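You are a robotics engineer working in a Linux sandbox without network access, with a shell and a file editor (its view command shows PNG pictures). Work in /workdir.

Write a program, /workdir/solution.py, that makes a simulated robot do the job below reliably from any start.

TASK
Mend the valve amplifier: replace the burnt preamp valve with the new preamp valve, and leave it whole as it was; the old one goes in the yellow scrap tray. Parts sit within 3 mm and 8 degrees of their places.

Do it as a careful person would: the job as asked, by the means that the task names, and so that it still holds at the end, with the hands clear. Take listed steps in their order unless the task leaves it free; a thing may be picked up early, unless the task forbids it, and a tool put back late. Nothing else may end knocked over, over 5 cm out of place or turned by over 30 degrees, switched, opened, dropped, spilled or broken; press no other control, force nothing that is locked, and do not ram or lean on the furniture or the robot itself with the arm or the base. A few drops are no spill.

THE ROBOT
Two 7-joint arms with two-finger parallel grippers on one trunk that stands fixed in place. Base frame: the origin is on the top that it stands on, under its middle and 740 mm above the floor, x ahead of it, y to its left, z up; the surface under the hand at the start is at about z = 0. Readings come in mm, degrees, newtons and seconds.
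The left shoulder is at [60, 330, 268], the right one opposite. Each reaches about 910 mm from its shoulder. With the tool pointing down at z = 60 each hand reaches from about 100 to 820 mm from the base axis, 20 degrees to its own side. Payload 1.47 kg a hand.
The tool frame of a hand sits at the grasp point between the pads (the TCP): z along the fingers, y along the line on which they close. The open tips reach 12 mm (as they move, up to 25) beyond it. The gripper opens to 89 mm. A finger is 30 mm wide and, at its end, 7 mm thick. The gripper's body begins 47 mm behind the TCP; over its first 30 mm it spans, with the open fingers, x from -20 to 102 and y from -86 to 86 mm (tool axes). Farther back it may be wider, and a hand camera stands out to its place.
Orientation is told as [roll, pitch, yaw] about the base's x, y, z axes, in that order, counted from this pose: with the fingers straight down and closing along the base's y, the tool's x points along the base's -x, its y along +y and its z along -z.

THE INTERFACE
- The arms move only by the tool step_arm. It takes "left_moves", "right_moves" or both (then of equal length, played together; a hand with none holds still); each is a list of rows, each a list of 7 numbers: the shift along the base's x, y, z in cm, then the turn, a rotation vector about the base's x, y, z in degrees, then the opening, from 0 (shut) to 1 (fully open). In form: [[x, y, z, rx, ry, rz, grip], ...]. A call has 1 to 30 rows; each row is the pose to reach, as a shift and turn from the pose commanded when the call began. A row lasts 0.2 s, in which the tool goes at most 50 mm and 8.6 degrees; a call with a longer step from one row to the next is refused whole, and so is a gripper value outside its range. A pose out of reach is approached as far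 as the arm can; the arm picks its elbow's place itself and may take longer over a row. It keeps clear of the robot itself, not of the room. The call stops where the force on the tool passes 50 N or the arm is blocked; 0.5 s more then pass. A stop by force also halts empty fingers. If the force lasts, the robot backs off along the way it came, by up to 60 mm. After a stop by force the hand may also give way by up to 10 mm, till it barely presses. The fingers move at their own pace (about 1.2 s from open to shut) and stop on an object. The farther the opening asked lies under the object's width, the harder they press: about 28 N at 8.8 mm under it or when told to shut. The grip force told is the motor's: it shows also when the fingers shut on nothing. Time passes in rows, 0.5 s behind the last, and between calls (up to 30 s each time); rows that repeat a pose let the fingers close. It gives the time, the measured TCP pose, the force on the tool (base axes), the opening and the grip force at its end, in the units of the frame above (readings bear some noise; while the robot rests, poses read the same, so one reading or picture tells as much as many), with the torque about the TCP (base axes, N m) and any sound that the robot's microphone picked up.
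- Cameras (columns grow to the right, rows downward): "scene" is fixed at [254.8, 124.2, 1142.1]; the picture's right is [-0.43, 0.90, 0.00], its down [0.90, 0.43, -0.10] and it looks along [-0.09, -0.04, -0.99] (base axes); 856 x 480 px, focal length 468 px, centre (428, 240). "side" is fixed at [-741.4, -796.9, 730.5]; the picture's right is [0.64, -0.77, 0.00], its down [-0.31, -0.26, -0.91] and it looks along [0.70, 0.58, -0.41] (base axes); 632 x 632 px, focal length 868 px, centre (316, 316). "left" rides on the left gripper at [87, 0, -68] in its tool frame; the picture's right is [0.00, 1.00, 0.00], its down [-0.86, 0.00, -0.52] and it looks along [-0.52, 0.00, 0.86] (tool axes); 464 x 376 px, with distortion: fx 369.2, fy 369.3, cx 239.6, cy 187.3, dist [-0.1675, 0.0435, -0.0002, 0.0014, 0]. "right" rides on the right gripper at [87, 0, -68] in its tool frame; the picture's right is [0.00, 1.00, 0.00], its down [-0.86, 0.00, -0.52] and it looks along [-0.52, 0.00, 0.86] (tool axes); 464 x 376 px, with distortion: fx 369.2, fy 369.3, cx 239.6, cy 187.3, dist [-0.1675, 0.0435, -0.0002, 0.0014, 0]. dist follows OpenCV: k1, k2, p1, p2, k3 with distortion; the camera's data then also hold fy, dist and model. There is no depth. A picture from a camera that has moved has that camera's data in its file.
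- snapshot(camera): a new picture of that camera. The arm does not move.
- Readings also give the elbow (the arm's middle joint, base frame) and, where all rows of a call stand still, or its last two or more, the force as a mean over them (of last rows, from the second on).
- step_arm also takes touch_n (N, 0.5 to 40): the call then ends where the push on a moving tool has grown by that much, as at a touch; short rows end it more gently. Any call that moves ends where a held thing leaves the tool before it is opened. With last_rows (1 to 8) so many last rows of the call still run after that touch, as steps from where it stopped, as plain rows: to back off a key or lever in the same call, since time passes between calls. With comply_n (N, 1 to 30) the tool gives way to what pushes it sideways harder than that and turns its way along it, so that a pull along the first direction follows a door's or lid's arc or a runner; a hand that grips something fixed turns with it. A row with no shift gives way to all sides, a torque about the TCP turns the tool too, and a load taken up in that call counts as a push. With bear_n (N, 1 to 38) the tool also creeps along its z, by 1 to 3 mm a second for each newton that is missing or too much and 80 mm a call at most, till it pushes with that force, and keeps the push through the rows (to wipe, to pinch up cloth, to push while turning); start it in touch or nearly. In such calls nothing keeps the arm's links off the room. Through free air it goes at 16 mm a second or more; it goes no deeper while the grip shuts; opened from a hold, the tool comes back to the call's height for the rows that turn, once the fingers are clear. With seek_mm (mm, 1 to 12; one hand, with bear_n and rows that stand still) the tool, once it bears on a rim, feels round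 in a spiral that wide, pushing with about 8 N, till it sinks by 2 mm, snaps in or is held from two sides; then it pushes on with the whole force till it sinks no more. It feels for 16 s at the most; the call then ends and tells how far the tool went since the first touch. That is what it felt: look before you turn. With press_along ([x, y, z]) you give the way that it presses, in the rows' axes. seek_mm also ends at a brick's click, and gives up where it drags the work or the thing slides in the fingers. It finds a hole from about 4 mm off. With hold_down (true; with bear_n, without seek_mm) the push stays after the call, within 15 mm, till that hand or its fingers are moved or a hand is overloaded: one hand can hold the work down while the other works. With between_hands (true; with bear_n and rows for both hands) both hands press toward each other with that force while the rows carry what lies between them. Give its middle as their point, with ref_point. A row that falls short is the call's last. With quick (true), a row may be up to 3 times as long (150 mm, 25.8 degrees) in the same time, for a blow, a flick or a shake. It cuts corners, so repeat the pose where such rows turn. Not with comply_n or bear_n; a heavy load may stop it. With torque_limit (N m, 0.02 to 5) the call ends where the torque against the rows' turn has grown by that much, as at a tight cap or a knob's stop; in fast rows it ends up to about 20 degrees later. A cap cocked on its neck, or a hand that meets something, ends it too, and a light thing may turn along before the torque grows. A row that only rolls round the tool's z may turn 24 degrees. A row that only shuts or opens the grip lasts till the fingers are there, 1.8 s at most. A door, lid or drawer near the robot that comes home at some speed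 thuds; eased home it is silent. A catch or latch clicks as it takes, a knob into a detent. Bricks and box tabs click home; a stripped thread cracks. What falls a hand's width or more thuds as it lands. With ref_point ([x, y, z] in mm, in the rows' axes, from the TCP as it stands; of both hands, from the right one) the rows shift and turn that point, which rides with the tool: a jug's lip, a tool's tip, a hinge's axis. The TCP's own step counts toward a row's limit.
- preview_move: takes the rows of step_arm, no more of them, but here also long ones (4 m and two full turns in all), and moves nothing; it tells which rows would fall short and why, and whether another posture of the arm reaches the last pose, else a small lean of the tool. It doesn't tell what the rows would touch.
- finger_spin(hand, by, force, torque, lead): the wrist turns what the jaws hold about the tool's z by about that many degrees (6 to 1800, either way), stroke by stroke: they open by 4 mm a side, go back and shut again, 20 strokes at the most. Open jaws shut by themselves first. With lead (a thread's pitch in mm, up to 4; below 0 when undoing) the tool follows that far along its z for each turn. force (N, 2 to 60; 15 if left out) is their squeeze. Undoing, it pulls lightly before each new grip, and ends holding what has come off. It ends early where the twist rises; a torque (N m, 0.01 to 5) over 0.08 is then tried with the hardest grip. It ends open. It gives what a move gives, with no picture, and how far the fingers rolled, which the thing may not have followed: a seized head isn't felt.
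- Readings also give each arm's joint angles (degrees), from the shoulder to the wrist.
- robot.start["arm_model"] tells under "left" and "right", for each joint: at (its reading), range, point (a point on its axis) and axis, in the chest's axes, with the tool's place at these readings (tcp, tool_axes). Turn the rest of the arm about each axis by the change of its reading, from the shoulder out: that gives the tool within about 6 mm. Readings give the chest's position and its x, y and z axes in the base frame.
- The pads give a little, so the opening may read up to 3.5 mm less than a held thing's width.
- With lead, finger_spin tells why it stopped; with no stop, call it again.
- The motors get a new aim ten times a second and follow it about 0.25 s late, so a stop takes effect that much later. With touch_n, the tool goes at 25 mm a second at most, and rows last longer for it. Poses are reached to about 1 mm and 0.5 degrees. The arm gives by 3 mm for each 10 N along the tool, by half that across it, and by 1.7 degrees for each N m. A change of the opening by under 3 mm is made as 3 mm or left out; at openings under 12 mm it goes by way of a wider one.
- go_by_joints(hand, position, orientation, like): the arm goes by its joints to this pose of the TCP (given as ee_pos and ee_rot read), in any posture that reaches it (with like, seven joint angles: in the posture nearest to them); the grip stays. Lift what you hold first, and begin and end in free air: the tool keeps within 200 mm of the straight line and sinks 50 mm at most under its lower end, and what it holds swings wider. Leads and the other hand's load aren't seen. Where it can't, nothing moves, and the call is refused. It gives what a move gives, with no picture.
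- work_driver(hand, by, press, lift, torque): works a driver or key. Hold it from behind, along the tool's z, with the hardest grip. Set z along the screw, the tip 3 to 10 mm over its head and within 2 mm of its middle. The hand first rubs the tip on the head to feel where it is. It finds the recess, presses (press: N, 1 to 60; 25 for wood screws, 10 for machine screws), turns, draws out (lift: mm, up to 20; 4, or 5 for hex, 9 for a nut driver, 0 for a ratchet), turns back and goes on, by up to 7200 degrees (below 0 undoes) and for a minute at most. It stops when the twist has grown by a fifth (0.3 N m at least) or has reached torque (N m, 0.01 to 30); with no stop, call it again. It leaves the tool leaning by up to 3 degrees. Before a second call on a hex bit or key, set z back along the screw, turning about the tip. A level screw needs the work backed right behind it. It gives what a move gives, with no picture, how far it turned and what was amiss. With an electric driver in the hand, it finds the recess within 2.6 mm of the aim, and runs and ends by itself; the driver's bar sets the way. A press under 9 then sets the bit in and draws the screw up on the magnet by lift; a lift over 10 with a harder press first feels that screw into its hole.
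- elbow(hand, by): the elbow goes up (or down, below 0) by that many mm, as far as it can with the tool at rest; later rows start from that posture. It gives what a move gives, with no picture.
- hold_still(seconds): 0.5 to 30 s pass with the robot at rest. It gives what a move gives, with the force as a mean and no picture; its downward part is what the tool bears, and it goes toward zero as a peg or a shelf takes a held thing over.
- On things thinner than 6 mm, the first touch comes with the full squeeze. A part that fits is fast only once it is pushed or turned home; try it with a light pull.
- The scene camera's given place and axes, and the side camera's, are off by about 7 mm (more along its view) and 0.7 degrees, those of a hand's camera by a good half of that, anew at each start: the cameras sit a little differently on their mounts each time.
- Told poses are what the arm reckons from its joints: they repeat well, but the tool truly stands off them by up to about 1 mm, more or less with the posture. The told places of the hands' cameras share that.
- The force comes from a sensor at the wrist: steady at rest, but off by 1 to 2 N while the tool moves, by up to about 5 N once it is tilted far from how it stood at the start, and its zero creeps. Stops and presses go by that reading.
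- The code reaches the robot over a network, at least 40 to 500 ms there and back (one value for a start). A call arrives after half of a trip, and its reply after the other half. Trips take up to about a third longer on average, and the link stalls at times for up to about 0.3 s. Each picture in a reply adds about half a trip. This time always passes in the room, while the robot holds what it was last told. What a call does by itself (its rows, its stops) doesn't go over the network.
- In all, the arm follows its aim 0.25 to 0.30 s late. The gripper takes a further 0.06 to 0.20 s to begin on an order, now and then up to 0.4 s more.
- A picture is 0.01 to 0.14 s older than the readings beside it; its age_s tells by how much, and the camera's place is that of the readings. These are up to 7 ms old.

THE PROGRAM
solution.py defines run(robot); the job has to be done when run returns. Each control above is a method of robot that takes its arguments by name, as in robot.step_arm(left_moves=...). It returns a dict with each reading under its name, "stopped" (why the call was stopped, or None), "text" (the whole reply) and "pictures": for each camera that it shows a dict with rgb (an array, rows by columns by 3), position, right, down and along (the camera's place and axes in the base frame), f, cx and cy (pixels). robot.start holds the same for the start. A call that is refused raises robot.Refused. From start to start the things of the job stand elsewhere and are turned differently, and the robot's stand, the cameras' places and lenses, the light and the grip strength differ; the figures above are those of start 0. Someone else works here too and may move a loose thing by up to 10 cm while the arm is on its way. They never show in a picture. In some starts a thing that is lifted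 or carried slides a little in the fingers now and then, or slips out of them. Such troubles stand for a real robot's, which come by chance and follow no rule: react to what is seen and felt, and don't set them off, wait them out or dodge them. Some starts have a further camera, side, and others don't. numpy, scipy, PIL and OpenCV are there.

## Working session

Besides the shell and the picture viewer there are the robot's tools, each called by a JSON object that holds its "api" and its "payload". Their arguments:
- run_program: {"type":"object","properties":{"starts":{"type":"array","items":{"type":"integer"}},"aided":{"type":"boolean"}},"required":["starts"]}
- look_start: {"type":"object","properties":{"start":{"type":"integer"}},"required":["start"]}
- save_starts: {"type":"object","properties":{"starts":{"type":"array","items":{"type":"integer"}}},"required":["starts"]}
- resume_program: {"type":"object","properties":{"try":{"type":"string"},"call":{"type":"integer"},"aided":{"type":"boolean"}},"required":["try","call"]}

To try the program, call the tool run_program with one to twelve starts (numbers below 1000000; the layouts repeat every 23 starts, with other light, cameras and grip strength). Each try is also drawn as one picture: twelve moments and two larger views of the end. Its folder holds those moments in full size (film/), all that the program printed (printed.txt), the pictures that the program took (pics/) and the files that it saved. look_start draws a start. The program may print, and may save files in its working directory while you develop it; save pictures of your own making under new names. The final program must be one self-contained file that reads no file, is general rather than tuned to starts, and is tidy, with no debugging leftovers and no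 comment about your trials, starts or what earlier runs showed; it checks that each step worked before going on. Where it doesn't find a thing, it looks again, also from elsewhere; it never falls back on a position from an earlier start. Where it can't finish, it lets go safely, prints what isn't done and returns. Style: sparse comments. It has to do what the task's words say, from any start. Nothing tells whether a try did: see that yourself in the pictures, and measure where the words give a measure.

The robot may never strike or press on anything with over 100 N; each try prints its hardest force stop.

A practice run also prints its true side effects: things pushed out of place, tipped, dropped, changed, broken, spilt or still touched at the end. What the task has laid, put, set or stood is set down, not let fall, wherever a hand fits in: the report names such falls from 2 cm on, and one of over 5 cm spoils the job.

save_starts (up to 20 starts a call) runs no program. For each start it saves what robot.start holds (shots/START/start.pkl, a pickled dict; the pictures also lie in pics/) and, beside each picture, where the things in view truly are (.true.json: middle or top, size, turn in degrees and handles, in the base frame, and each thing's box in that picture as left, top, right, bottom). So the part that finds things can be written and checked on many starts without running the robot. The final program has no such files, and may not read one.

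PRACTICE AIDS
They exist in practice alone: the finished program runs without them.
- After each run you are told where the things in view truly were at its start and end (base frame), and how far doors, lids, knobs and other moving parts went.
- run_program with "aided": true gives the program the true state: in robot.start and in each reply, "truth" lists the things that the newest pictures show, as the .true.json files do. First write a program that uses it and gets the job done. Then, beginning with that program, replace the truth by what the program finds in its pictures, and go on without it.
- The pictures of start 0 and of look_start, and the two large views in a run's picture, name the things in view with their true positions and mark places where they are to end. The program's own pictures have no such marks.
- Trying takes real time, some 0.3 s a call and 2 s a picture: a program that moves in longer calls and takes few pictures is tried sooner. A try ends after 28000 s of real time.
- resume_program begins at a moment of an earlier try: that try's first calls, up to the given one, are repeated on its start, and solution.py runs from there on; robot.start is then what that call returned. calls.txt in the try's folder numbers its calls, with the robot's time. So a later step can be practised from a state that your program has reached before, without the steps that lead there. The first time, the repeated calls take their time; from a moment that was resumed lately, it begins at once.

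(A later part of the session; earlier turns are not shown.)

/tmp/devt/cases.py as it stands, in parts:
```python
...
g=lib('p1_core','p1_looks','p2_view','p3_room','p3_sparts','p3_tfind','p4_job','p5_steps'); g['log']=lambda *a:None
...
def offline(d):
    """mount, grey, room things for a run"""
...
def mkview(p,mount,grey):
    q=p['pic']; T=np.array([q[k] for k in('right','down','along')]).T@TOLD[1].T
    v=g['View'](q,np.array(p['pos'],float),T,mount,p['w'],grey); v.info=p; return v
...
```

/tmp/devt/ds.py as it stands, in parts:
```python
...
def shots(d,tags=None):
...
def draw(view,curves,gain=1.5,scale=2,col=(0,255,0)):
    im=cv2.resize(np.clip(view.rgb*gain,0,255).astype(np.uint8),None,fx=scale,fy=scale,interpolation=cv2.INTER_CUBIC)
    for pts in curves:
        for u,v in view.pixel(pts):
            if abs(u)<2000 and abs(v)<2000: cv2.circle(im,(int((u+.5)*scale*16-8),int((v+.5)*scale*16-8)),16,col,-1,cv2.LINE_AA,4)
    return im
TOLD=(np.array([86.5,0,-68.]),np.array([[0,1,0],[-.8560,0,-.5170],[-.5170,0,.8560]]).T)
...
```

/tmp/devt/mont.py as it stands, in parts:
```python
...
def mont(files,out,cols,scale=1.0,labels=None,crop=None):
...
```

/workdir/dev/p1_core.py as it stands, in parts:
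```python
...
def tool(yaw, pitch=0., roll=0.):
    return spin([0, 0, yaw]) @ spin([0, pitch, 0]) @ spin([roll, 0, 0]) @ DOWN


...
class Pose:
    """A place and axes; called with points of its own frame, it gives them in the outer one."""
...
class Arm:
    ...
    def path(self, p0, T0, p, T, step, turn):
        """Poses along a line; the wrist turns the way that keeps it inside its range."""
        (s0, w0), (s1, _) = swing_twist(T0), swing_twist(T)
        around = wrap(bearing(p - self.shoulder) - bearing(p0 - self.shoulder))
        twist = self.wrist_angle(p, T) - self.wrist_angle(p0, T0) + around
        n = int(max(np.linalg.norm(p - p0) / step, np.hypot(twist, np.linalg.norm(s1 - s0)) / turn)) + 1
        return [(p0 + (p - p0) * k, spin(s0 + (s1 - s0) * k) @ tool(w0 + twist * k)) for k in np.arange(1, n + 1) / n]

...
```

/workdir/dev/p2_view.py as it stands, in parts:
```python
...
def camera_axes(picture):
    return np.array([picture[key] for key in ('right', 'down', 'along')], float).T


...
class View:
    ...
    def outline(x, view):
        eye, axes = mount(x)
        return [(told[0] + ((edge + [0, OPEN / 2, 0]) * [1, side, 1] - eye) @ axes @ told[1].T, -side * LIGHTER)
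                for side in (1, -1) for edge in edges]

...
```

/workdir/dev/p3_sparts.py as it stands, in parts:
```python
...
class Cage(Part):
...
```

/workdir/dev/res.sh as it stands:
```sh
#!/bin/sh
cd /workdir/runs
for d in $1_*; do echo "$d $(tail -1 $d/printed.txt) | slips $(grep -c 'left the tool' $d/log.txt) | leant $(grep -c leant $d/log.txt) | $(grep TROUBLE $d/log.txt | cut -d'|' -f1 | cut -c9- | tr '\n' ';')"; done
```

{"api": "run_program", "payload": {"starts": [225,226,227,228,229,230,231,232,233,234,235,236], "aided": true}}

```text
start 225: the program ran to its end; ended at 362 s after 248 calls; force stops 0; side effects: none; picture: runs/033_start225/film.png
truly, at the start (base frame, mm): new preamp valve middle [35.0, -217.0, 10.0], turned 95.0 degrees; valve cage middle [135.0, 20.0, 115.0], turned -90.0 degrees; yellow scrap tray top [265.0, -332.0, 4.0], turned 90.0 degrees; blue mini plug middle [374.0, -258.0, 5.0], turned 90.0 degrees; blue mini plug middle [374.0, -292.0, 5.0], turned 90.0 degrees; blue mini plug middle [374.0, -222.0, 5.0], turned 90.0 degrees; blue mini plug middle [374.0, -328.0, 5.0], turned 90.0 degrees; blue mini plug middle [374.0, -188.0, 5.0], turned 90.0 degrees; blue harness lead middle [449.0, -239.0, 2.0]; blue harness lead middle [449.0, -309.0, 2.0]; blue mini plug middle [374.0, -152.0, 5.0], turned 90.0 degrees; yellow scrap tray middle [265.0, -332.0, 13.0], turned -90.0 degrees; blue harness lead middle [449.0, -169.0, 2.0]; amplifier leaflet middle [447.0, 123.0, 133.0], turned -94.0 degrees; spare valve board middle [126.0, -211.0, 11.0], turned -80.0 degrees
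truly, at the end (base frame, mm): new preamp valve middle [135.0, 76.0, 89.0], turned -90.0 degrees; valve cage middle [135.0, 20.0, 115.0], turned -90.0 degrees; burnt preamp valve middle [267.0, -333.0, 31.0], turned -88.0 degrees; yellow scrap tray top [265.0, -332.0, 4.0], turned 90.0 degrees; valve amplifier middle [158.0, 20.0, 59.0], turned -90.0 degrees; spare valve board middle [126.0, -211.0, 11.0], turned -80.0 degrees; amplifier leaflet middle [447.0, 123.0, 133.0], turned -94.0 degrees; blue mini plug middle [374.0, -152.0, 5.0], turned 90.0 degrees; blue mini plug middle [374.0, -188.0, 5.0], turned 90.0 degrees
The amplifier is mended.

start 226: the program ran to its end; ended at 404 s after 254 calls; force stops 0; side effects: none; picture: runs/033_start226/film.png
truly, at the start (base frame, mm): new preamp valve middle [195.0, -240.0, 10.0], turned 97.0 degrees; power valve middle [135.0, 20.0, 100.0], turned -90.0 degrees; valve shield middle [135.0, 76.0, 89.0], turned -90.0 degrees; valve cage middle [135.0, 20.0, 115.0], turned -90.0 degrees; yellow scrap tray top [265.0, -332.0, 4.0], turned 90.0 degrees; amplifier leaflet middle [443.0, 84.0, 133.0], turned -87.0 degrees; valve amplifier middle [158.0, 20.0, 59.0], turned -90.0 degrees; blue mini plug middle [374.0, -292.0, 5.0], turned 90.0 degrees; blue mini plug middle [374.0, -328.0, 5.0], turned 90.0 degrees; blue mini plug middle [374.0, -152.0, 5.0], turned 90.0 degrees; blue mini plug middle [374.0, -258.0, 5.0], turned 90.0 degrees; yellow scrap tray middle [265.0, -332.0, 13.0], turned -90.0 degrees; blue mini plug middle [374.0, -222.0, 5.0], turned 90.0 degrees; blue harness lead middle [449.0, -309.0, 2.0]; blue harness lead middle [449.0, -169.0, 2.0]; blue mini plug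 middle [374.0, -188.0, 5.0], turned 90.0 degrees
truly, at the end (base frame, mm): new preamp valve middle [135.0, 76.0, 89.0], turned -90.0 degrees; power valve middle [135.0, 20.0, 100.0], turned -90.0 degrees; valve shield middle [135.0, 76.0, 89.0], turned -94.0 degrees; valve cage middle [135.0, 20.0, 115.0], turned -90.0 degrees; burnt preamp valve middle [268.0, -333.0, 31.0], turned -92.0 degrees; yellow scrap tray top [265.0, -332.0, 4.0], turned 90.0 degrees; valve amplifier middle [158.0, 20.0, 59.0], turned -90.0 degrees; amplifier leaflet middle [443.0, 84.0, 133.0], turned -87.0 degrees; spare valve board middle [102.0, -213.0, 11.0], turned -91.0 degrees; blue mini plug middle [374.0, -152.0, 5.0], turned 90.0 degrees; blue mini plug middle [374.0, -188.0, 5.0], turned 90.0 degrees
The amplifier is mended.

start 227: the program ran to its end; ended at 321 s after 180 calls; force stops 0; side effects: none; picture: runs/033_start227/film.png
truly, at the start (base frame, mm): new preamp valve middle [108.0, -210.0, 27.0], turned 6.0 degrees; power valve middle [135.0, 70.0, 100.0], turned -90.0 degrees; rectifier valve middle [135.0, 14.0, 96.0], turned -90.0 degrees; valve cage middle [135.0, 70.0, 115.0], turned -90.0 degrees; yellow scrap tray top [265.0, -282.0, 4.0], turned 90.0 degrees; amplifier leaflet middle [444.0, 186.0, 133.0], turned -93.0 degrees; valve amplifier middle [158.0, 70.0, 59.0], turned -90.0 degrees; blue mini plug middle [374.0, -172.0, 5.0], turned 90.0 degrees; blue mini plug middle [374.0, -208.0, 5.0], turned 90.0 degrees; blue mini plug middle [374.0, -138.0, 5.0], turned 90.0 degrees; blue mini plug middle [374.0, -242.0, 5.0], turned 90.0 degrees; blue mini plug middle [374.0, -102.0, 5.0], turned 90.0 degrees;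 blue mini plug middle [374.0, -278.0, 5.0], turned 90.0 degrees; blue harness lead middle [449.0, -189.0, 2.0]; yellow scrap tray middle [265.0, -282.0, 13.0], turned -90.0 degrees; blue harness lead middle [449.0, -119.0, 2.0]
truly, at the end (base frame, mm): new preamp valve middle [135.0, 126.0, 89.0], turned -89.0 degrees; power valve middle [135.0, 70.0, 100.0], turned -90.0 degrees; rectifier valve middle [135.0, 14.0, 96.0], turned -90.0 degrees; valve cage middle [135.0, 70.0, 115.0], turned -90.0 degrees; burnt preamp valve middle [268.0, -282.0, 31.0], turned -88.0 degrees; yellow scrap tray top [265.0, -282.0, 4.0], turned 90.0 degrees; valve amplifier middle [158.0, 70.0, 59.0], turned -90.0 degrees; spare valve board middle [116.0, -149.0, 11.0], turned -98.0 degrees; amplifier leaflet middle [444.0, 186.0, 133.0], turned -93.0 degrees; blue mini plug middle [374.0, -102.0, 5.0], turned 90.0 degrees; blue mini plug middle [374.0, -138.0, 5.0], turned 90.0 degrees
The amplifier is mended.

start 228: the program ran to its end; ended at 259 s after 156 calls; force stops 0; side effects: none; picture: runs/033_start228/film.png
truly, at the start (base frame, mm): new preamp valve middle [146.0, -201.0, 39.0], turned 45.0 degrees; power valve middle [135.0, 20.0, 100.0], turned -90.0 degrees; rectifier valve middle [135.0, -36.0, 96.0], turned -90.0 degrees; valve cage middle [135.0, 20.0, 115.0], turned -90.0 degrees; yellow scrap tray top [265.0, -332.0, 4.0], turned 90.0 degrees; amplifier leaflet middle [464.0, 131.0, 133.0], turned -85.0 degrees; blue mini plug middle [374.0, -328.0, 5.0], turned 90.0 degrees; blue mini plug middle [374.0, -292.0, 5.0], turned 90.0 degrees; yellow scrap tray middle [265.0, -332.0, 13.0], turned -90.0 degrees; blue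 mini plug middle [374.0, -258.0, 5.0], turned 90.0 degrees; blue mini plug middle [374.0, -222.0, 5.0], turned 90.0 degrees; blue harness lead middle [449.0, -309.0, 2.0]; blue mini plug middle [374.0, -188.0, 5.0], turned 90.0 degrees; blue harness lead middle [449.0, -239.0, 2.0]; blue mini plug middle [374.0, -152.0, 5.0], turned 90.0 degrees; blue harness lead middle [449.0, -169.0, 2.0]
truly, at the end (base frame, mm): new preamp valve middle [135.0, 76.0, 89.0], turned -88.0 degrees; power valve middle [135.0, 20.0, 100.0], turned -90.0 degrees; rectifier valve middle [135.0, -36.0, 96.0], turned -90.0 degrees; valve cage middle [135.0, 20.0, 115.0], turned -90.0 degrees; burnt preamp valve middle [267.0, -334.0, 31.0], turned -104.0 degrees; yellow scrap tray top [265.0, -332.0, 4.0], turned 90.0 degrees; valve amplifier middle [158.0, 20.0, 59.0], turned -90.0 degrees; spare valve board middle [110.0, -197.0, 11.0], turned -89.0 degrees; amplifier leaflet middle [464.0, 131.0, 133.0], turned -85.0 degrees; blue mini plug middle [374.0, -152.0, 5.0], turned 90.0 degrees; blue mini plug middle [374.0, -188.0, 5.0], turned 90.0 degrees
The amplifier is mended.

start 229: the program ran to its end; ended at 314 s after 185 calls; force stops 0; side effects: none; picture: runs/033_start229/film.png
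truly, at the start (base frame, mm): new preamp valve middle [156.0, -260.0, 39.0], turned 83.0 degrees; rectifier valve middle [135.0, -36.0, 96.0], turned -90.0 degrees; valve cage middle [135.0, 20.0, 115.0], turned -90.0 degrees; yellow scrap tray top [265.0, -332.0, 4.0], turned 90.0 degrees; blue mini plug middle [374.0, -328.0, 5.0], turned 90.0 degrees; blue mini plug middle [374.0, -292.0, 5.0], turned 90.0 degrees; blue mini plug middle [374.0, -258.0, 5.0], turned 90.0 degrees; yellow scrap tray middle [265.0, -332.0, 13.0], turned -90.0 degrees; blue mini plug middle [374.0, -222.0, 5.0], turned 90.0 degrees; blue harness lead middle [449.0, -309.0, 2.0]; blue mini plug middle [374.0, -188.0, 5.0], turned 90.0 degrees; blue harness lead middle [449.0, -239.0, 2.0]; blue mini plug middle [374.0, -152.0, 5.0], turned 90.0 degrees; blue harness lead middle [449.0, -169.0, 2.0]; spare valve board middle [130.0, -218.0, 11.0], turned -85.0 degrees; amplifier leaflet middle [459.0, 124.0, 133.0], turned -87.0 degrees
truly, at the end (base frame, mm): new preamp valve middle [135.0, 76.0, 89.0], turned -89.0 degrees; rectifier valve middle [135.0, -36.0, 96.0], turned -90.0 degrees; valve cage middle [135.0, 20.0, 115.0], turned -90.0 degrees; burnt preamp valve middle [270.0, -333.0, 31.0], turned -73.0 degrees; yellow scrap tray top [265.0, -332.0, 4.0], turned 90.0 degrees; valve amplifier middle [158.0, 20.0, 59.0], turned -90.0 degrees; spare valve board middle [130.0, -218.0, 11.0], turned -85.0 degrees; amplifier leaflet middle [459.0, 124.0, 133.0], turned -87.0 degrees; blue mini plug middle [374.0, -152.0, 5.0], turned 90.0 degrees; blue mini plug middle [374.0, -188.0, 5.0], turned 90.0 degrees
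The amplifier is mended.

start 230: the program ran to its end; ended at 302 s after 199 calls; force stops 0; side effects: none; picture: runs/033_start230/film.png
truly, at the start (base frame, mm): new preamp valve middle [107.0, -235.0, 39.0], turned -140.0 degrees; power valve middle [135.0, 20.0, 100.0], turned -90.0 degrees; rectifier valve middle [135.0, -36.0, 96.0], turned -90.0 degrees; valve shield middle [135.0, 76.0, 89.0], turned -90.0 degrees; valve cage middle [135.0, 20.0, 115.0], turned -90.0 degrees; yellow scrap tray top [265.0, -332.0, 4.0], turned 90.0 degrees; amplifier leaflet middle [458.0, 176.0, 133.0], turned -109.0 degrees; yellow scrap tray middle [265.0, -332.0, 13.0], turned -90.0 degrees; blue mini plug middle [374.0, -328.0, 5.0], turned 90.0 degrees; blue mini plug middle [374.0, -292.0, 5.0], turned 90.0 degrees; blue mini plug middle [374.0, -258.0, 5.0], turned 90.0 degrees; blue mini plug middle [374.0, -222.0, 5.0], turned 90.0 degrees; blue mini plug middle [374.0, -152.0, 5.0], turned 90.0 degrees; blue harness lead middle [449.0, -169.0, 2.0]; blue harness lead middle [449.0, -309.0, 2.0]; blue mini plug middle [374.0, -188.0, 5.0], turned 90.0 degrees
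truly, at the end (base frame, mm): new preamp valve middle [135.0, 76.0, 89.0], turned -89.0 degrees; power valve middle [135.0, 20.0, 100.0], turned -90.0 degrees; rectifier valve middle [135.0, -36.0, 96.0], turned -90.0 degrees; valve shield middle [135.0, 76.0, 89.0], turned -91.0 degrees; valve cage middle [135.0, 20.0, 115.0], turned -90.0 degrees; burnt preamp valve middle [267.0, -333.0, 31.0], turned -107.0 degrees; yellow scrap tray top [265.0, -332.0, 4.0], turned 90.0 degrees; valve amplifier middle [158.0, 20.0, 59.0], turned -90.0 degrees; spare valve board middle [111.0, -202.0, 11.0], turned -77.0 degrees; amplifier leaflet middle [458.0, 176.0, 133.0], turned -109.0 degrees; blue mini plug middle [374.0, -152.0, 5.0], turned 90.0 degrees; blue mini plug middle [374.0, -188.0, 5.0], turned 90.0 degrees
The amplifier is mended.

start 231: the program ran to its end; ended at 276 s after 155 calls; force stops 0; side effects: none; picture: runs/033_start231/film.png
truly, at the start (base frame, mm): new preamp valve middle [131.0, -202.0, 39.0], turned -113.0 degrees; power valve middle [135.0, 20.0, 100.0], turned -90.0 degrees; rectifier valve middle [135.0, -36.0, 96.0], turned -90.0 degrees; valve shield middle [135.0, 76.0, 89.0], turned -90.0 degrees; valve cage middle [135.0, 20.0, 115.0], turned -90.0 degrees; yellow scrap tray top [265.0, -332.0, 4.0], turned 90.0 degrees; amplifier leaflet middle [460.0, 141.0, 133.0], turned -88.0 degrees; blue mini plug middle [374.0, -258.0, 5.0], turned 90.0 degrees; blue mini plug middle [374.0, -292.0, 5.0], turned 90.0 degrees; blue mini plug middle [374.0, -222.0, 5.0], turned 90.0 degrees; blue mini plug middle [374.0, -328.0, 5.0], turned 90.0 degrees; blue mini plug middle [374.0, -188.0, 5.0],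 turned 90.0 degrees; blue harness lead middle [449.0, -239.0, 2.0]; valve amplifier middle [158.0, 20.0, 59.0], turned -90.0 degrees; blue harness lead middle [449.0, -309.0, 2.0]; blue mini plug middle [374.0, -152.0, 5.0], turned 90.0 degrees
truly, at the end (base frame, mm): new preamp valve middle [135.0, 76.0, 89.0], turned -91.0 degrees; power valve middle [135.0, 20.0, 100.0], turned -90.0 degrees; rectifier valve middle [135.0, -36.0, 96.0], turned -90.0 degrees; valve shield middle [135.0, 76.0, 89.0], turned -91.0 degrees; valve cage middle [135.0, 20.0, 115.0], turned -90.0 degrees; burnt preamp valve middle [267.0, -330.0, 31.0], turned -107.0 degrees; yellow scrap tray top [265.0, -332.0, 4.0], turned 90.0 degrees; valve amplifier middle [158.0, 20.0, 59.0], turned -90.0 degrees; spare valve board middle [88.0, -197.0, 11.0], turned -93.0 degrees; amplifier leaflet middle [460.0, 141.0, 133.0], turned -88.0 degrees; blue mini plug middle [374.0, -152.0, 5.0], turned 90.0 degrees; blue mini plug middle [374.0, -188.0, 5.0], turned 90.0 degrees
The amplifier is mended.

start 232: the program ran to its end; ended at 295 s after 187 calls; force stops 0; side effects: none; picture: runs/033_start232/film.png
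truly, at the start (base frame, mm): new preamp valve middle [115.0, -221.0, 39.0], turned 76.0 degrees; power valve middle [135.0, 70.0, 100.0], turned -90.0 degrees; rectifier valve middle [135.0, 14.0, 96.0], turned -90.0 degrees; valve shield middle [135.0, 126.0, 89.0], turned -90.0 degrees; valve cage middle [135.0, 70.0, 115.0], turned -90.0 degrees; yellow scrap tray top [265.0, -282.0, 4.0], turned 90.0 degrees; amplifier leaflet middle [466.0, 230.0, 133.0], turned -84.0 degrees; valve amplifier middle [158.0, 70.0, 59.0], turned -90.0 degrees; blue mini plug middle [374.0, -102.0, 5.0], turned 90.0 degrees; blue mini plug middle [374.0, -138.0, 5.0], turned 90.0 degrees; blue mini plug middle [374.0, -172.0, 5.0], turned 90.0 degrees; blue mini plug middle [374.0, -208.0, 5.0], turned 90.0 degrees; blue harness lead middle [449.0, -120.0, 2.0]; blue harness lead middle [449.0, -190.0, 2.0]; blue mini plug middle [374.0, -242.0, 5.0], turned 90.0 degrees; blue mini plug middle [374.0, -278.0, 5.0], turned 90.0 degrees
truly, at the end (base frame, mm): new preamp valve middle [135.0, 126.0, 89.0], turned -91.0 degrees; power valve middle [135.0, 70.0, 100.0], turned -90.0 degrees; rectifier valve middle [135.0, 14.0, 96.0], turned -90.0 degrees; valve shield middle [135.0, 126.0, 89.0], turned -92.0 degrees; valve cage middle [135.0, 70.0, 115.0], turned -90.0 degrees; burnt preamp valve middle [267.0, -282.0, 31.0], turned -88.0 degrees; yellow scrap tray top [265.0, -282.0, 4.0], turned 90.0 degrees; valve amplifier middle [158.0, 70.0, 59.0], turned -90.0 degrees; spare valve board middle [127.0, -186.0, 11.0], turned -105.0 degrees; blue mini plug middle [374.0, -102.0, 5.0], turned 90.0 degrees; amplifier leaflet middle [466.0, 230.0, 133.0], turned -84.0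 degrees; blue mini plug middle [374.0, -138.0, 5.0], turned 90.0 degrees
The amplifier is mended.

start 233: the program ran to its end; ended at 342 s after 216 calls; force stops 0; side effects: none; picture: runs/033_start233/film.png
truly, at the start (base frame, mm): new preamp valve middle [148.0, -101.0, 27.0], turned -39.0 degrees; valve cage middle [135.0, 70.0, 115.0], turned -90.0 degrees; yellow scrap tray top [265.0, -282.0, 4.0], turned 90.0 degrees; amplifier leaflet middle [450.0, 165.0, 133.0], turned -97.0 degrees; valve amplifier middle [158.0, 70.0, 59.0], turned -90.0 degrees; blue mini plug middle [374.0, -138.0, 5.0], turned 90.0 degrees; blue mini plug middle [374.0, -102.0, 5.0], turned 90.0 degrees; blue mini plug middle [374.0, -172.0, 5.0], turned 90.0 degrees; blue mini plug middle [374.0, -208.0, 5.0], turned 90.0 degrees; blue harness lead middle [449.0, -119.0, 2.0]; blue mini plug middle [374.0, -242.0, 5.0], turned 90.0 degrees; blue harness lead middle [449.0, -189.0, 2.0]; blue mini plug middle [374.0, -278.0, 5.0], turned 90.0 degrees; blue harness lead middle [449.0, -259.0, 2.0]; yellow scrap tray middle [265.0, -282.0, 13.0], turned -90.0 degrees
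truly, at the end (base frame, mm): new preamp valve middle [135.0, 126.0, 89.0], turned -91.0 degrees; valve cage middle [135.0, 70.0, 115.0], turned -90.0 degrees; burnt preamp valve middle [263.0, -282.0, 31.0], turned -79.0 degrees; yellow scrap tray top [265.0, -282.0, 4.0], turned 90.0 degrees; valve amplifier middle [158.0, 70.0, 59.0], turned -90.0 degrees; spare valve board middle [92.0, -160.0, 11.0], turned -92.0 degrees; amplifier leaflet middle [450.0, 165.0, 133.0], turned -97.0 degrees; blue mini plug middle [374.0, -102.0, 5.0], turned 90.0 degrees; blue mini plug middle [374.0, -138.0, 5.0], turned 90.0 degrees
Trouble: the arm was stopped on its way.
The amplifier is mended.

start 234: the program ran to its end; ended at 304 s after 175 calls; force stops 0; side effects: none; picture: runs/033_start234/film.png
truly, at the start (base frame, mm): new preamp valve middle [142.0, -214.0, 27.0], turned 44.0 degrees; power valve middle [135.0, 70.0, 100.0], turned -90.0 degrees; rectifier valve middle [135.0, 14.0, 96.0], turned -90.0 degrees; valve cage middle [135.0, 70.0, 115.0], turned -90.0 degrees; yellow scrap tray top [265.0, -282.0, 4.0], turned 90.0 degrees; amplifier leaflet middle [453.0, 154.0, 133.0], turned -87.0 degrees; valve amplifier middle [158.0, 70.0, 59.0], turned -90.0 degrees; blue mini plug middle [374.0, -138.0, 5.0], turned 90.0 degrees; blue mini plug middle [374.0, -102.0, 5.0], turned 90.0 degrees; blue mini plug middle [374.0, -172.0, 5.0], turned 90.0 degrees
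truly, at the end (base frame, mm): new preamp valve middle [135.0, 126.0, 89.0], turned -89.0 degrees; power valve middle [135.0, 70.0, 100.0], turned -90.0 degrees; rectifier valve middle [135.0, 14.0, 96.0], turned -90.0 degrees; valve cage middle [135.0, 70.0, 115.0], turned -90.0 degrees; burnt preamp valve middle [267.0, -282.0, 31.0], turned -92.0 degrees; yellow scrap tray top [265.0, -282.0, 4.0], turned 90.0 degrees; valve amplifier middle [158.0, 70.0, 59.0], turned -90.0 degrees; spare valve board middle [90.0, -156.0, 11.0], turned -84.0 degrees; amplifier leaflet middle [453.0, 154.0, 133.0], turned -87.0 degrees; blue mini plug middle [374.0, -102.0, 5.0], turned 90.0 degrees; blue mini plug middle [374.0, -138.0, 5.0], turned 90.0 degrees
Trouble: the cage did not come up.
The amplifier is mended.

start 235: the program ran to its end; ended at 719 s after 468 calls; force stops 0; side effects: none; picture: runs/033_start235/film.png
truly, at the start (base frame, mm): new preamp valve middle [112.0, -139.0, 24.0], turned 14.0 degrees; power valve middle [135.0, 20.0, 100.0], turned -90.0 degrees; rectifier valve middle [135.0, -36.0, 96.0], turned -90.0 degrees; valve shield middle [135.0, 76.0, 89.0], turned -90.0 degrees; valve cage middle [135.0, 20.0, 115.0], turned -90.0 degrees; yellow scrap tray top [265.0, -332.0, 4.0], turned 90.0 degrees; amplifier leaflet middle [443.0, 118.0, 133.0], turned -92.0 degrees; valve amplifier middle [158.0, 20.0, 59.0], turned -90.0 degrees; blue mini plug middle [374.0, -152.0, 5.0], turned 90.0 degrees; blue harness lead middle [449.0, -169.0, 2.0]; blue mini plug middle [374.0, -188.0, 5.0], turned 90.0 degrees; blue mini plug middle [374.0, -222.0, 5.0], turned 90.0 degrees; blue mini plug middle [374.0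, -258.0, 5.0], turned 90.0 degrees; blue mini plug middle [374.0, -292.0, 5.0], turned 90.0 degrees; yellow scrap tray middle [265.0, -332.0, 13.0], turned -90.0 degrees; blue mini plug middle [374.0, -328.0, 5.0], turned 90.0 degrees
truly, at the end (base frame, mm): new preamp valve middle [112.0, -139.0, 24.0], turned 14.0 degrees; power valve middle [135.0, 20.0, 100.0], turned -90.0 degrees; rectifier valve middle [135.0, -36.0, 96.0], turned -90.0 degrees; valve shield middle [262.0, 252.0, 29.0], turned -30.0 degrees; valve cage middle [290.0, 489.0, 55.0], turned -90.0 degrees; burnt preamp valve middle [263.0, -333.0, 31.0], turned -92.0 degrees; yellow scrap tray top [265.0, -332.0, 4.0], turned 90.0 degrees; valve amplifier middle [158.0, 20.0, 59.0], turned -90.0 degrees; spare valve board middle [88.0, -213.0, 11.0], turned -89.0 degrees; yellow scrap tray middle [265.0, -332.0, 13.0], turned -90.0 degrees; blue mini plug middle [374.0, -152.0, 5.0], turned 90.0 degrees; blue mini plug middle [374.0, -258.0, 5.0], turned 90.0 degrees; blue mini plug middle [374.0, -292.0, 5.0], turned 90.0 degrees
Trouble: the cage is not to be seen standing anywhere.
Trouble: the new valve is nowhere to be seen.
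Trouble: the new valve is nowhere to be seen.
Trouble: the new valve is out of reach.
Trouble: the new valve is out of reach.
Not done: fit the new valve, put the shield back, put the cage back.

start 236: the program ran to its end; ended at 257 s after 154 calls; force stops 0; side effects: none; picture: runs/033_start236/film.png
truly, at the start (base frame, mm): new preamp valve middle [83.0, -166.0, 39.0], turned -61.0 degrees; power valve middle [135.0, 70.0, 100.0], turned -90.0 degrees; rectifier valve middle [135.0, 14.0, 96.0], turned -90.0 degrees; valve shield middle [135.0, 126.0, 89.0], turned -90.0 degrees; valve cage middle [135.0, 70.0, 115.0], turned -90.0 degrees; yellow scrap tray top [265.0, -282.0, 4.0], turned 90.0 degrees; amplifier leaflet middle [457.0, 176.0, 133.0], turned -93.0 degrees; valve amplifier middle [158.0, 70.0, 59.0], turned -90.0 degrees; blue mini plug middle [374.0, -138.0, 5.0], turned 90.0 degrees; blue mini plug middle [374.0, -172.0, 5.0], turned 90.0 degrees; blue mini plug middle [374.0, -102.0, 5.0], turned 90.0 degrees; blue mini plug middle [374.0, -208.0, 5.0], turned 90.0 degrees
truly, at the end (base frame, mm): new preamp valve middle [135.0, 126.0, 89.0], turned -90.0 degrees; power valve middle [135.0, 70.0, 100.0], turned -90.0 degrees; rectifier valve middle [135.0, 14.0, 96.0], turned -90.0 degrees; valve shield middle [135.0, 126.0, 89.0], turned -90.0 degrees; valve cage middle [135.0, 70.0, 115.0], turned -90.0 degrees; burnt preamp valve middle [268.0, -282.0, 31.0], turned -88.0 degrees; yellow scrap tray top [265.0, -282.0, 4.0], turned 90.0 degrees; valve amplifier middle [158.0, 70.0, 59.0], turned -90.0 degrees; spare valve board middle [110.0, -146.0, 11.0], turned -102.0 degrees; amplifier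 leaflet middle [457.0, 176.0, 133.0], turned -93.0 degrees; blue mini plug middle [374.0, -102.0, 5.0], turned 90.0 degrees; blue mini plug middle [374.0, -138.0, 5.0], turned 90.0 degrees
The amplifier is mended.
```

```bash
cd /workdir/dev; ./res.sh 033
```

```text
033_start225 The amplifier is mended. | slips 0 | leant 0 | 
033_start226 The amplifier is mended. | slips 0 | leant 0 | 
033_start227 The amplifier is mended. | slips 0 | leant 0 | 
033_start228 The amplifier is mended. | slips 0 | leant 0 | 
033_start229 The amplifier is mended. | slips 0 | leant 0 | 
033_start230 The amplifier is mended. | slips 0 | leant 0 | 
033_start231 The amplifier is mended. | slips 0 | leant 0 | 
033_start232 The amplifier is mended. | slips 0 | leant 0 | 
033_start233 The amplifier is mended. | slips 1 | leant 0 | the arm was stopped on its way ;
033_start234 The amplifier is mended. | slips 1 | leant 0 | the cage did not come up ;
033_start235 Not done: fit the new valve, put the shield back, put the cage back. | slips 0 | leant 0 | the cage is not to be seen standing anywhere ;the new valve is nowhere to be seen ;the new valve is nowhere to be seen ;the new valve is out of reach ;the new valve is out of reach ;
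033_start236 The amplifier is mended. | slips 0 | leant 0 | 
```

```bash
cd /workdir/dev; grep -v " step \| elbo \|preview" /workdir/runs/033_start235/log.txt | cut -c1-170 | head -150
```

```text
1 go_b r t 2.3 [606.9, -378.2, 326.6] [9.3, 29.6, -91.5] F [0.3, -0.7, 0.4] M [0.05, 0.04, 0.04] w 88.8 J [99, -32, -98, 94, -2, 70, -88]  
2 go_b r t 4.3 [611.4, -517.4, 408.7] [15.4, 2.1, -108.1] F [0.4, -0.2, 0.2] M [0.02, 0.09, 0.0] w 88.8 J [141, -10, -158, 80, -2, 74, -88]  
4 go_b l t 8.4 [278.9, 469.4, 455.7] [-0.2, 20.1, -179.9] F [-0.3, 0.0, 0.5] M [0.01, -0.01, -0.01] w 88.8 J [-35, -49, -4, 123, 8, 90, -37]  
5 snap survey
6 go_b l t 11.2 [279.3, 99.1, 455.7] [-0.1, 20.1, -180.0] F [-0.2, 0.5, 0.2] M [-0.06, -0.01, -0.03] w 88.8 J [50, -36, 5, 115, -13, 88, 54]  
7 snap survey
8 go_b l t 13.6 [258.8, -200.6, 456.0] [0.0, 19.8, -179.9] F [-0.1, 0.5, 0.3] M [-0.08, 0.0, -0.02] w 88.8 J [79, 21, -1, 54, -19, 99, 73]  
9 snap survey
refit amplifier 3 [-8.93  0.52 -0.    0.   -0.    2.07] 0.46
refit amplifier 3 [ 5.79 -3.01  0.   -0.   -0.    2.  ] 0.3
amp 0.57383096 [141.61  22.87  -0.  ] 0.46
tray 0.95972914 [ 270. -330.    0.] -2.0
board 0.66895413 [  96. -210.    0.]
12 snap cage_round
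15 snap cage_round
18 snap cage_round
refit cage 3 [-5.72 -2.03 -0.   -0.   -0.   -0.64] 0.39 | T [135.0, 20.0, 115.0] -90.0 0
21 snap cage_far
24 snap cage_far
27 snap cage_far
refit cage 3 [ 0.87 -1.27 -0.    0.    0.   11.14] 0.12 | T [135.0, 20.0, 115.0] -90.0 0
refit cage 3 [ 3.31  3.43  0.   -0.    0.    1.81] 0.33 | T [135.0, 20.0, 115.0] -90.0 0
30 snap cage_far
33 snap cage_far
36 snap cage_far
refit cage 3 [ 8.82  5.56  0.01  0.    0.   -5.4 ] 0.09 | T [135.0, 20.0, 115.0] -90.0 0
refit cage 3 [-0.85 -2.23 -0.07 -0.    0.    2.01] 0.39 | T [135.0, 20.0, 115.0] -90.0 0
39 snap cage_far
42 snap cage_far
46 snap cage_far
refit cage 3 [ 2.01  4.93 -0.    0.   -0.    6.6 ] 0.11 | T [135.0, 20.0, 115.0] -90.0 0
refit cage 3 [ 4.12 -3.64  0.01  0.    0.    2.42] 0.12 | T [135.0, 20.0, 115.0] -90.0 0
TROUBLE the cage is not to be seen standing anywhere | T [135.0, 20.0, 115.0] -90.0 0
50 snap cage_far
53 snap cage_far
56 snap cage_far
refit cage 3 [-0.51  3.    0.   -0.   -0.    3.54] 0.14 | T [135.0, 20.0, 115.0] -90.0 0
refit cage 3 [-0.61  1.82 -0.07  0.   -0.    2.14] 0.48 | T [135.0, 20.0, 115.0] -90.0 0
grasp 0.04 30 [137.46  22.84 175.93] [ 0.   -0.   90.14]
61 snap cage_over
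refit cage 1 [-1.84 -3.34 -0.   -0.   -0.   -0.33] 0.73 | T [135.0, 20.0, 115.0] -90.0 0
65 snap cage_grip
refit cage 1 [-0.63 -0.04  0.    0.   -0.    0.27] 0.45 | T [135.0, 20.0, 115.0] -90.0 0
76 snap shield_over
refit shield 1 [ 2.53  2.52 -0.   -0.   -0.   -0.  ] 1.0 | T [135.0, 76.0, 89.0] -90.0 0
80 snap shield_grip
refit shield 1 [0.74 0.04 0.   0.   0.   0.  ] 0.95 | T [135.0, 76.0, 89.0] -90.0 0
90 snap burnt_valve_over
refit socket 1 [-0.58  0.04  0.    0.   -0.   -0.  ] 1.0 | T [135.0, 76.0, 89.0] -90.0 0
97 snap tray
tray 0.9589952 [ 264. -333.    0.] -2.0
105 snap tray
108 snap tray
tray 0.92314535 [ 264. -333.    0.] -2.0
found [ 261.55 -333.49    0.      3.56    0.  ] 3.02
112 snap new_valve_far
116 snap new_valve_far
120 snap new_valve_far
lead [ 123.42 -125.86    0.     71.77   90.  ] -1.99
123 snap new_valve_near
126 snap new_valve_near
129 snap new_valve_near
133 snap new_valve_near
found [ 108.57 -121.74    0.    110.46   48.64] -3.61 | T [112.0, -139.0, 24.0] 14.0 42
137 snap new_valve_far
141 snap new_valve_far
145 snap new_valve_far
lead [ 113.39 -127.05    0.    109.16   90.  ] -1.32
148 snap new_valve_near
151 snap new_valve_near
154 snap new_valve_near
157 snap new_valve_near
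found [ 106.69 -122.14    0.    123.35   80.08] -3.48 | T [112.0, -139.0, 24.0] 14.0 42
161 snap new_valve_far
165 snap new_valve_far
168 snap new_valve_far
171 snap new_valve_far
174 snap new_valve_far
178 snap new_valve_far
lead [ 107.34 -130.23    0.    116.04   61.69] 1.55
181 snap new_valve_near
184 snap new_valve_near
187 snap new_valve_near
190 snap new_valve_near
found [ 116.44 -124.35    0.    105.04   73.31] -3.49 | T [112.0, -139.0, 24.0] 14.0 42
193 snap new_valve_far
196 snap new_valve_far
199 snap new_valve_far
202 snap new_valve_far
206 snap new_valve_far
209 snap new_valve_far
TROUBLE the new valve is nowhere to be seen | T [112.0, -139.0, 24.0] 14.0 42
214 snap new_valve_far
217 snap new_valve_far
220 snap new_valve_far
lead [ 123.81 -125.5     0.     71.17   90.  ] -1.44
223 snap new_valve_near
226 snap new_valve_near
229 snap new_valve_near
232 snap new_valve_near
found [ 105.9  -121.69    0.    114.7    52.29] -3.13 | T [112.0, -139.0, 24.0] 14.0 42
235 snap new_valve_far
238 snap new_valve_far
241 snap new_valve_far
lead [ 113.5  -126.67    0.    108.84   90.  ] -1.21
244 snap new_valve_near
247 snap new_valve_near
250 snap new_valve_near
253 snap new_valve_near
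found [ 106.37 -120.93    0.    122.68   84.9 ] -3.14 | T [112.0, -139.0, 24.0] 14.0 42
256 snap new_valve_far
260 snap new_valve_far
263 snap new_valve_far
267 snap new_valve_far
270 snap new_valve_far
274 snap new_valve_far
lead [ 107.48 -130.31    0.    114.33   61.79] 0.2
278 snap new_valve_near
281 snap new_valve_near
284 snap new_valve_near
287 snap new_valve_near
found [ 103.84 -129.94    0.    103.1    90.  ] -3.13 | T [112.0, -139.0, 24.0] 14.0 42
290 snap new_valve_far
293 snap new_valve_far
296 snap new_valve_far
300 snap new_valve_far
305 snap new_valve_far
308 snap new_valve_far
TROUBLE the new valve is nowhere to be seen | T [112.0, -139.0, 24.0] 14.0 42
313 snap new_valve_far
316 snap new_valve_far
320 snap new_valve_far
lead [ 123.14 -126.06    0.     72.41   90.  ] -1.71
323 snap new_valve_near
326 snap new_valve_near
329 snap new_valve_near
332 snap new_valve_near
found [ 106.34 -122.23    0.    111.75   50.41] -2.84 | T [112.0, -139.0, 24.0] 14.0 42
335 snap new_valve_far
338 snap new_valve_far
341 snap new_valve_far
lead [ 113.23 -126.15    0.    109.42   90.  ] -1.15
344 snap new_valve_near
347 snap new_valve_near
350 snap new_valve_near
353 snap new_valve_near
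found [ 106.6  -121.95    0.    123.78   79.29] -3.5 | T [112.0, -139.0, 24.0] 14.0 42
356 snap new_valve_far
360 snap new_valve_far
363 snap new_valve_far
```

```bash
cd /workdir/dev; cat > /tmp/t.py <<'E'
import sys; sys.path.insert(0,'/workdir/dev')
from cases import *
globals().update({k:v for k,v in g.items() if k!='log'})
shares=[]
orig=g['fit']
def spy(*a,**k):
    r=orig(*a,**k); shares.append((r,a)); return r
g['fit']=spy
d='033_start235'
S=shots(d,['survey'])[:3]
p=S[0]; T=tool(*np.array(p['rot'])[::-1]); told=(T.T@(np.array(p['pic']['position'])-p['pos']),T.T@camera_axes(p['pic']))
print(told[0],{k:v for k,v in p['pic'].items() if k in('f','fy','cx','cy','dist')})
rng=np.random.default_rng(0)
for k in range(8):
    shares.clear(); e=rng.normal(size=3)*4*(k>0)
    m=g['measure_mount']([p['pic'] for p in S],(TOLD[0]+e,TOLD[1])); print(d,e.round(1),len(shares),round(shares[-1][0][1],2),(m[0]-TOLD[0]).round(1),shares[-1][0][0][3:].round(2))
    if k==0:
        (x,_),a=shares[-1]; v=a[0][0]; im=draw(v,[c for c,_ in a[1](x,v)],2.,2); m0=m
ims=[im]
o=offline(d)
for p in shots(d,['cage_round'])[:3]:
    v=mkview(p,m0,o['grey']); c=Cage(); c.pose=Pose([135,20,60]); ims.append(draw(v,[q for q,_ in c.outline(c.pose,v)],1.6,2))
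mont(ims,'/tmp/m1.png',2,1)
E
OMP_NUM_THREADS=1 python3 /tmp/t.py
```

```text
[ 86.11435778  -0.33939136 -68.58230236] {'f': 369.2, 'cx': 239.6, 'cy': 187.3, 'fy': 369.3, 'dist': array([-0.1675,  0.0435, -0.0002,  0.0014,  0.    ])}
033_start235 [ 0. -0.  0.] 1 0.98 [-1.1  0.9  4.3] [-0.07 -0.04 -0.16]
033_start235 [ 0.4 -2.1  1.4] 1 0.98 [-1.   0.9  4.3] [-0.07 -0.05 -0.16]
033_start235 [ 5.2  3.8 -2.8] 1 0.98 [-1.   1.   4.3] [-0.07 -0.05 -0.14]
033_start235 [-5.1 -2.5  0.2] 1 0.98 [-1.1  0.9  4.3] [-0.08 -0.02 -0.17]
033_start235 [-9.3 -0.9 -5. ] 2 0.98 [-1.1  1.   4.3] [-0.06 -0.04 -0.14]
033_start235 [-2.9 -2.2 -1.3] 1 0.98 [-1.1  0.9  4.3] [-0.08 -0.03 -0.16]
033_start235 [ 1.6  4.2 -0.5] 1 0.98 [-1.1  0.9  4.3] [-0.07 -0.04 -0.15]
033_start235 [ 5.5 -2.7  1.4] 1 0.98 [-1.   0.8  4.3] [-0.09 -0.06 -0.19]
```

View /tmp/m1.png

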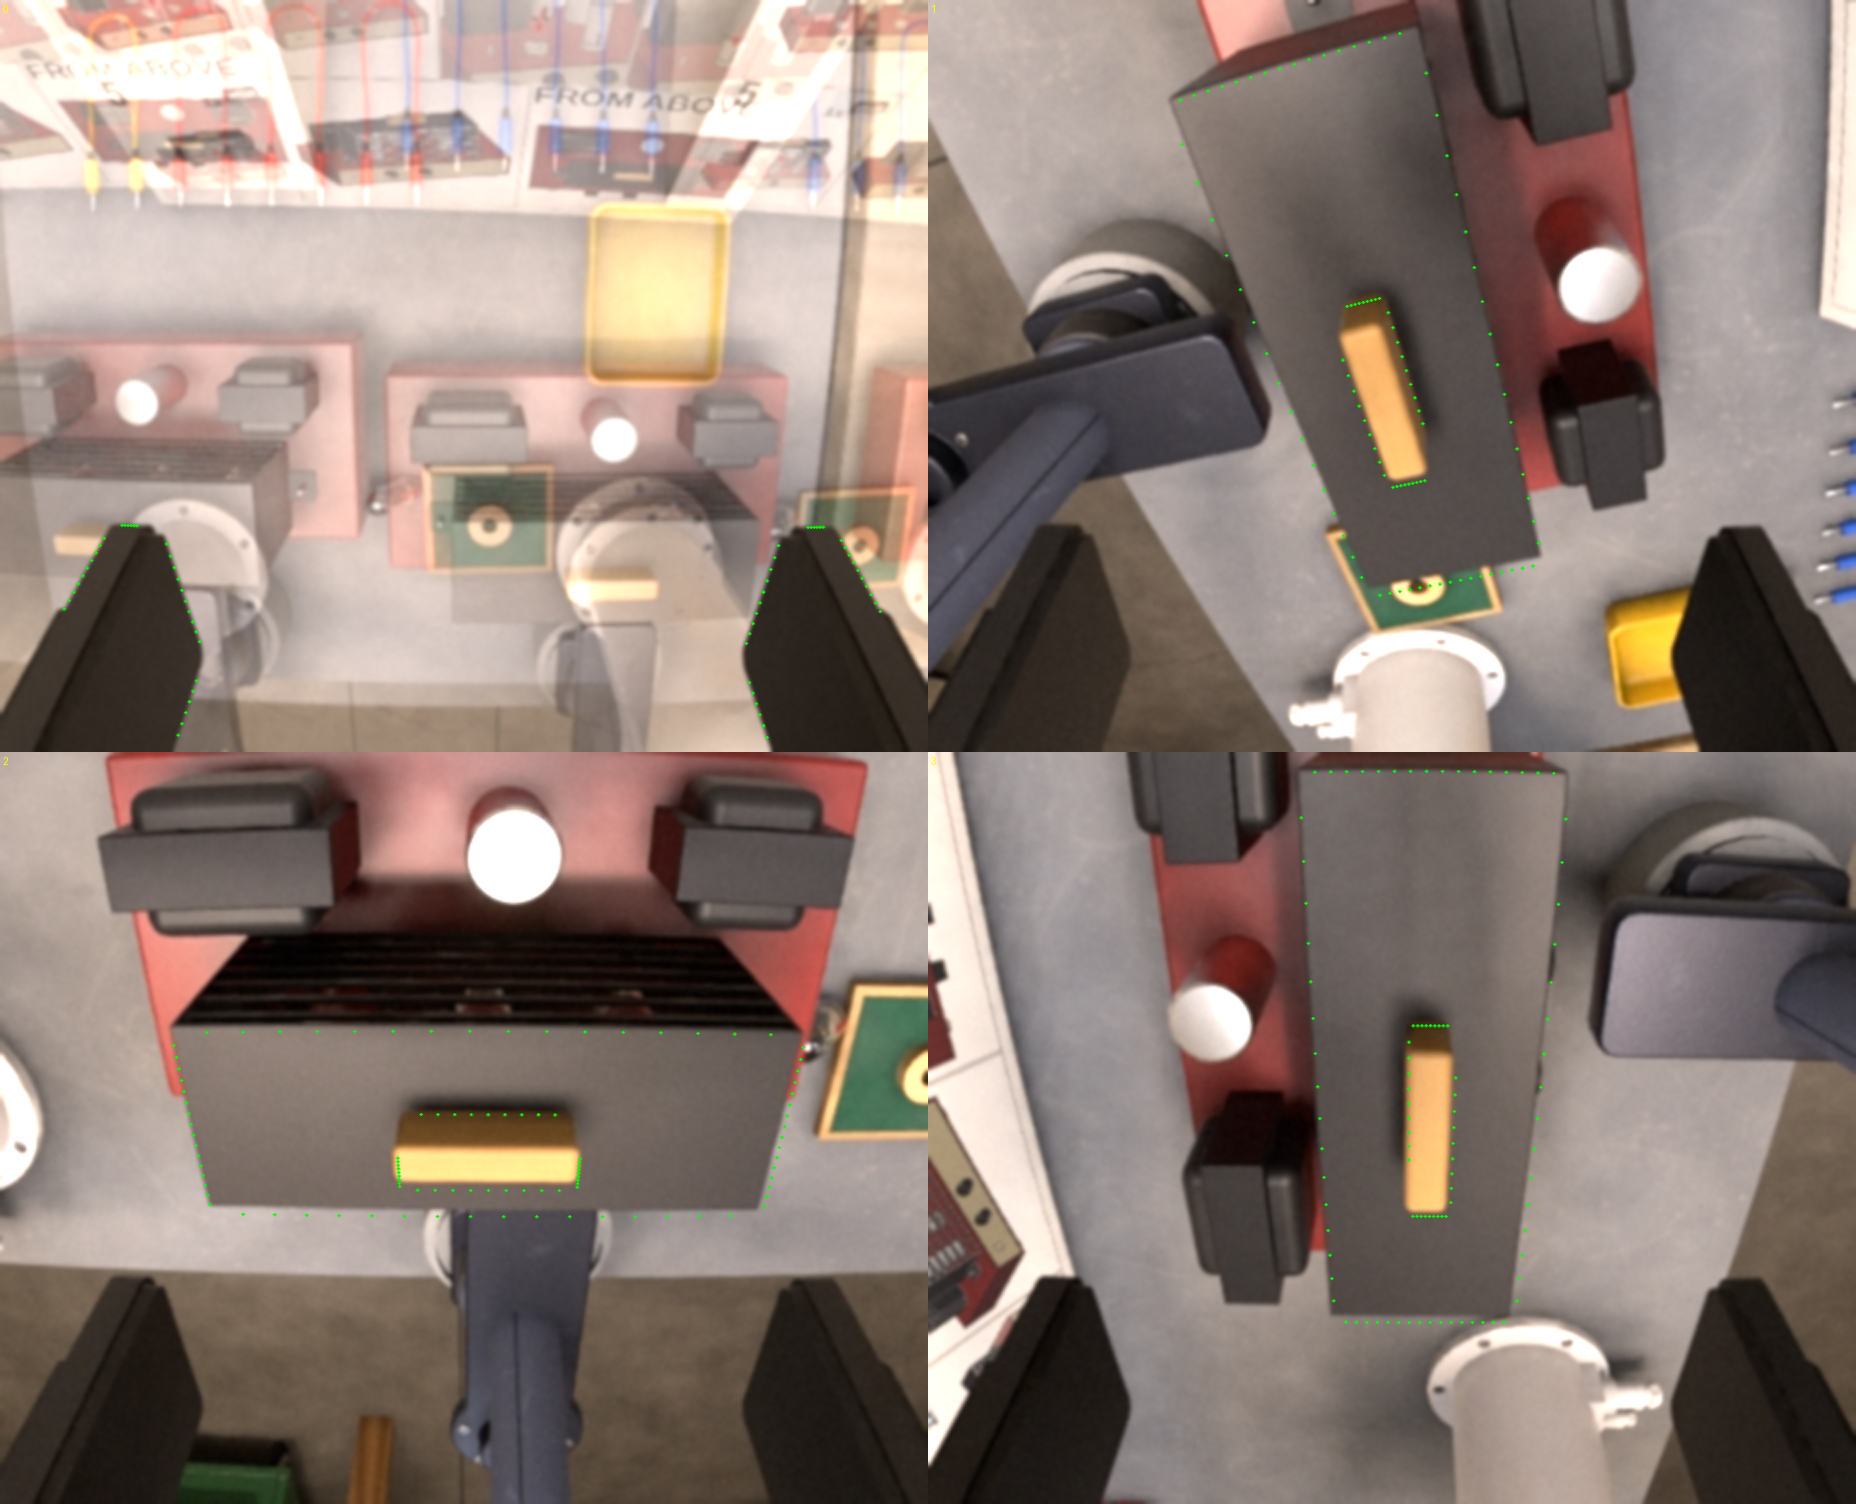

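```bash
cd /workdir/runs; grep -H "^amp " 02[3-8]_*/log.txt 03[1-3]_*/log.txt | python3 -c "
import sys,re,numpy as np
R={}
for l in sys.stdin:
    d=l.split('/')[0]; v=[float(x) for x in re.findall(r'-?\d+\.\d*',l.split(':')[1])]
    R.setdefault(d.split('start')[1],(round(v[1]-135,1),round((v[2]-20+25)%50-25,1),v[4]))
A=np.array(list(R.values())); print(len(A),A.mean(0),A.std(0)); print(sorted(R.items(),key=lambda t:t[1][0]))
"
```

```text
61 [1.03770492 0.00491803 0.62245902] [1.6409877  1.33397302 0.04430356]
[('41', (-1.8, 0.7, 0.68)), ('210', (-1.8, -0.8, 0.63)), ('218', (-1.5, -0.0, 0.63)), ('27', (-1.4, -0.5, 0.65)), ('213', (-1.3, 0.8, 0.64)), ('82', (-1.1, 1.0, 0.62)), ('222', (-1.1, 0.5, 0.64)), ('86', (-1.0, -0.5, 0.67)), ('226', (-1.0, 3.0, 0.59)), ('26', (-0.8, 0.7, 0.65)), ('227', (-0.6, -1.9, 0.61)), ('90', (-0.4, 0.2, 0.56)), ('229', (-0.3, 2.0, 0.64)), ('54', (-0.1, -1.6, 0.59)), ('89', (-0.1, -0.1, 0.66)), ('207', (0.0, -0.4, 0.66)), ('29', (0.2, 0.1, 0.67)), ('223', (0.2, -2.5, 0.49)), ('28', (0.3, 0.6, 0.59)), ('209', (0.3, 1.0, 0.62)), ('80', (0.4, 0.1, 0.61)), ('84', (0.4, 0.3, 0.65)), ('214', (0.4, -1.2, 0.64)), ('206', (0.5, -1.2, 0.63)), ('225', (0.5, -0.8, 0.64)), ('205', (0.7, -2.4, 0.68)), ('212', (0.7, 0.8, 0.68)), ('234', (0.8, 0.5, 0.64)), ('78', (0.9, -0.5, 0.64)), ('202', (0.9, -0.1, 0.6)), ('228', (0.9, -2.0, 0.64)), ('83', (1.0, -1.3, 0.62)), ('31', (1.1, 3.4, 0.56)), ('79', (1.1, 0.2, 0.63)), ('47', (1.2, -0.6, 0.63)), ('231', (1.2, -0.2, 0.63)), ('208', (1.3, -0.1, 0.66)), ('232', (1.4, -2.1, 0.61)), ('81', (1.5, 1.2, 0.63)), ('224', (1.5, 2.8, 0.6)), ('42', (1.6, 0.1, 0.6)), ('85', (1.6, 0.3, 0.67)), ('215', (1.7, 2.3, 0.6)), ('236', (1.7, -1.2, 0.65)), ('201', (2.0, 0.4, 0.63)), ('48', (2.1, -0.9, 0.62)), ('204', (2.1, -0.5, 0.63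)), ('53', (2.2, -0.1, 0.59)), ('203', (2.2, 1.8, 0.63)), ('217', (2.3, -1.6, 0.67)), ('220', (2.3, 0.5, 0.71)), ('91', (2.4, -1.8, 0.62)), ('219', (2.4, 0.6, 0.57)), ('233', (2.4, 2.3, 0.53)), ('200', (3.1, -1.0, 0.55)), ('46', (3.2, -1.2, 0.64)), ('221', (3.5, -0.4, 0.67)), ('216', (3.7, -0.9, 0.57)), ('230', (4.3, 0.4, 0.59)), ('49', (4.8, -0.8, 0.66)), ('235', (6.6, 2.9, 0.46))]
```

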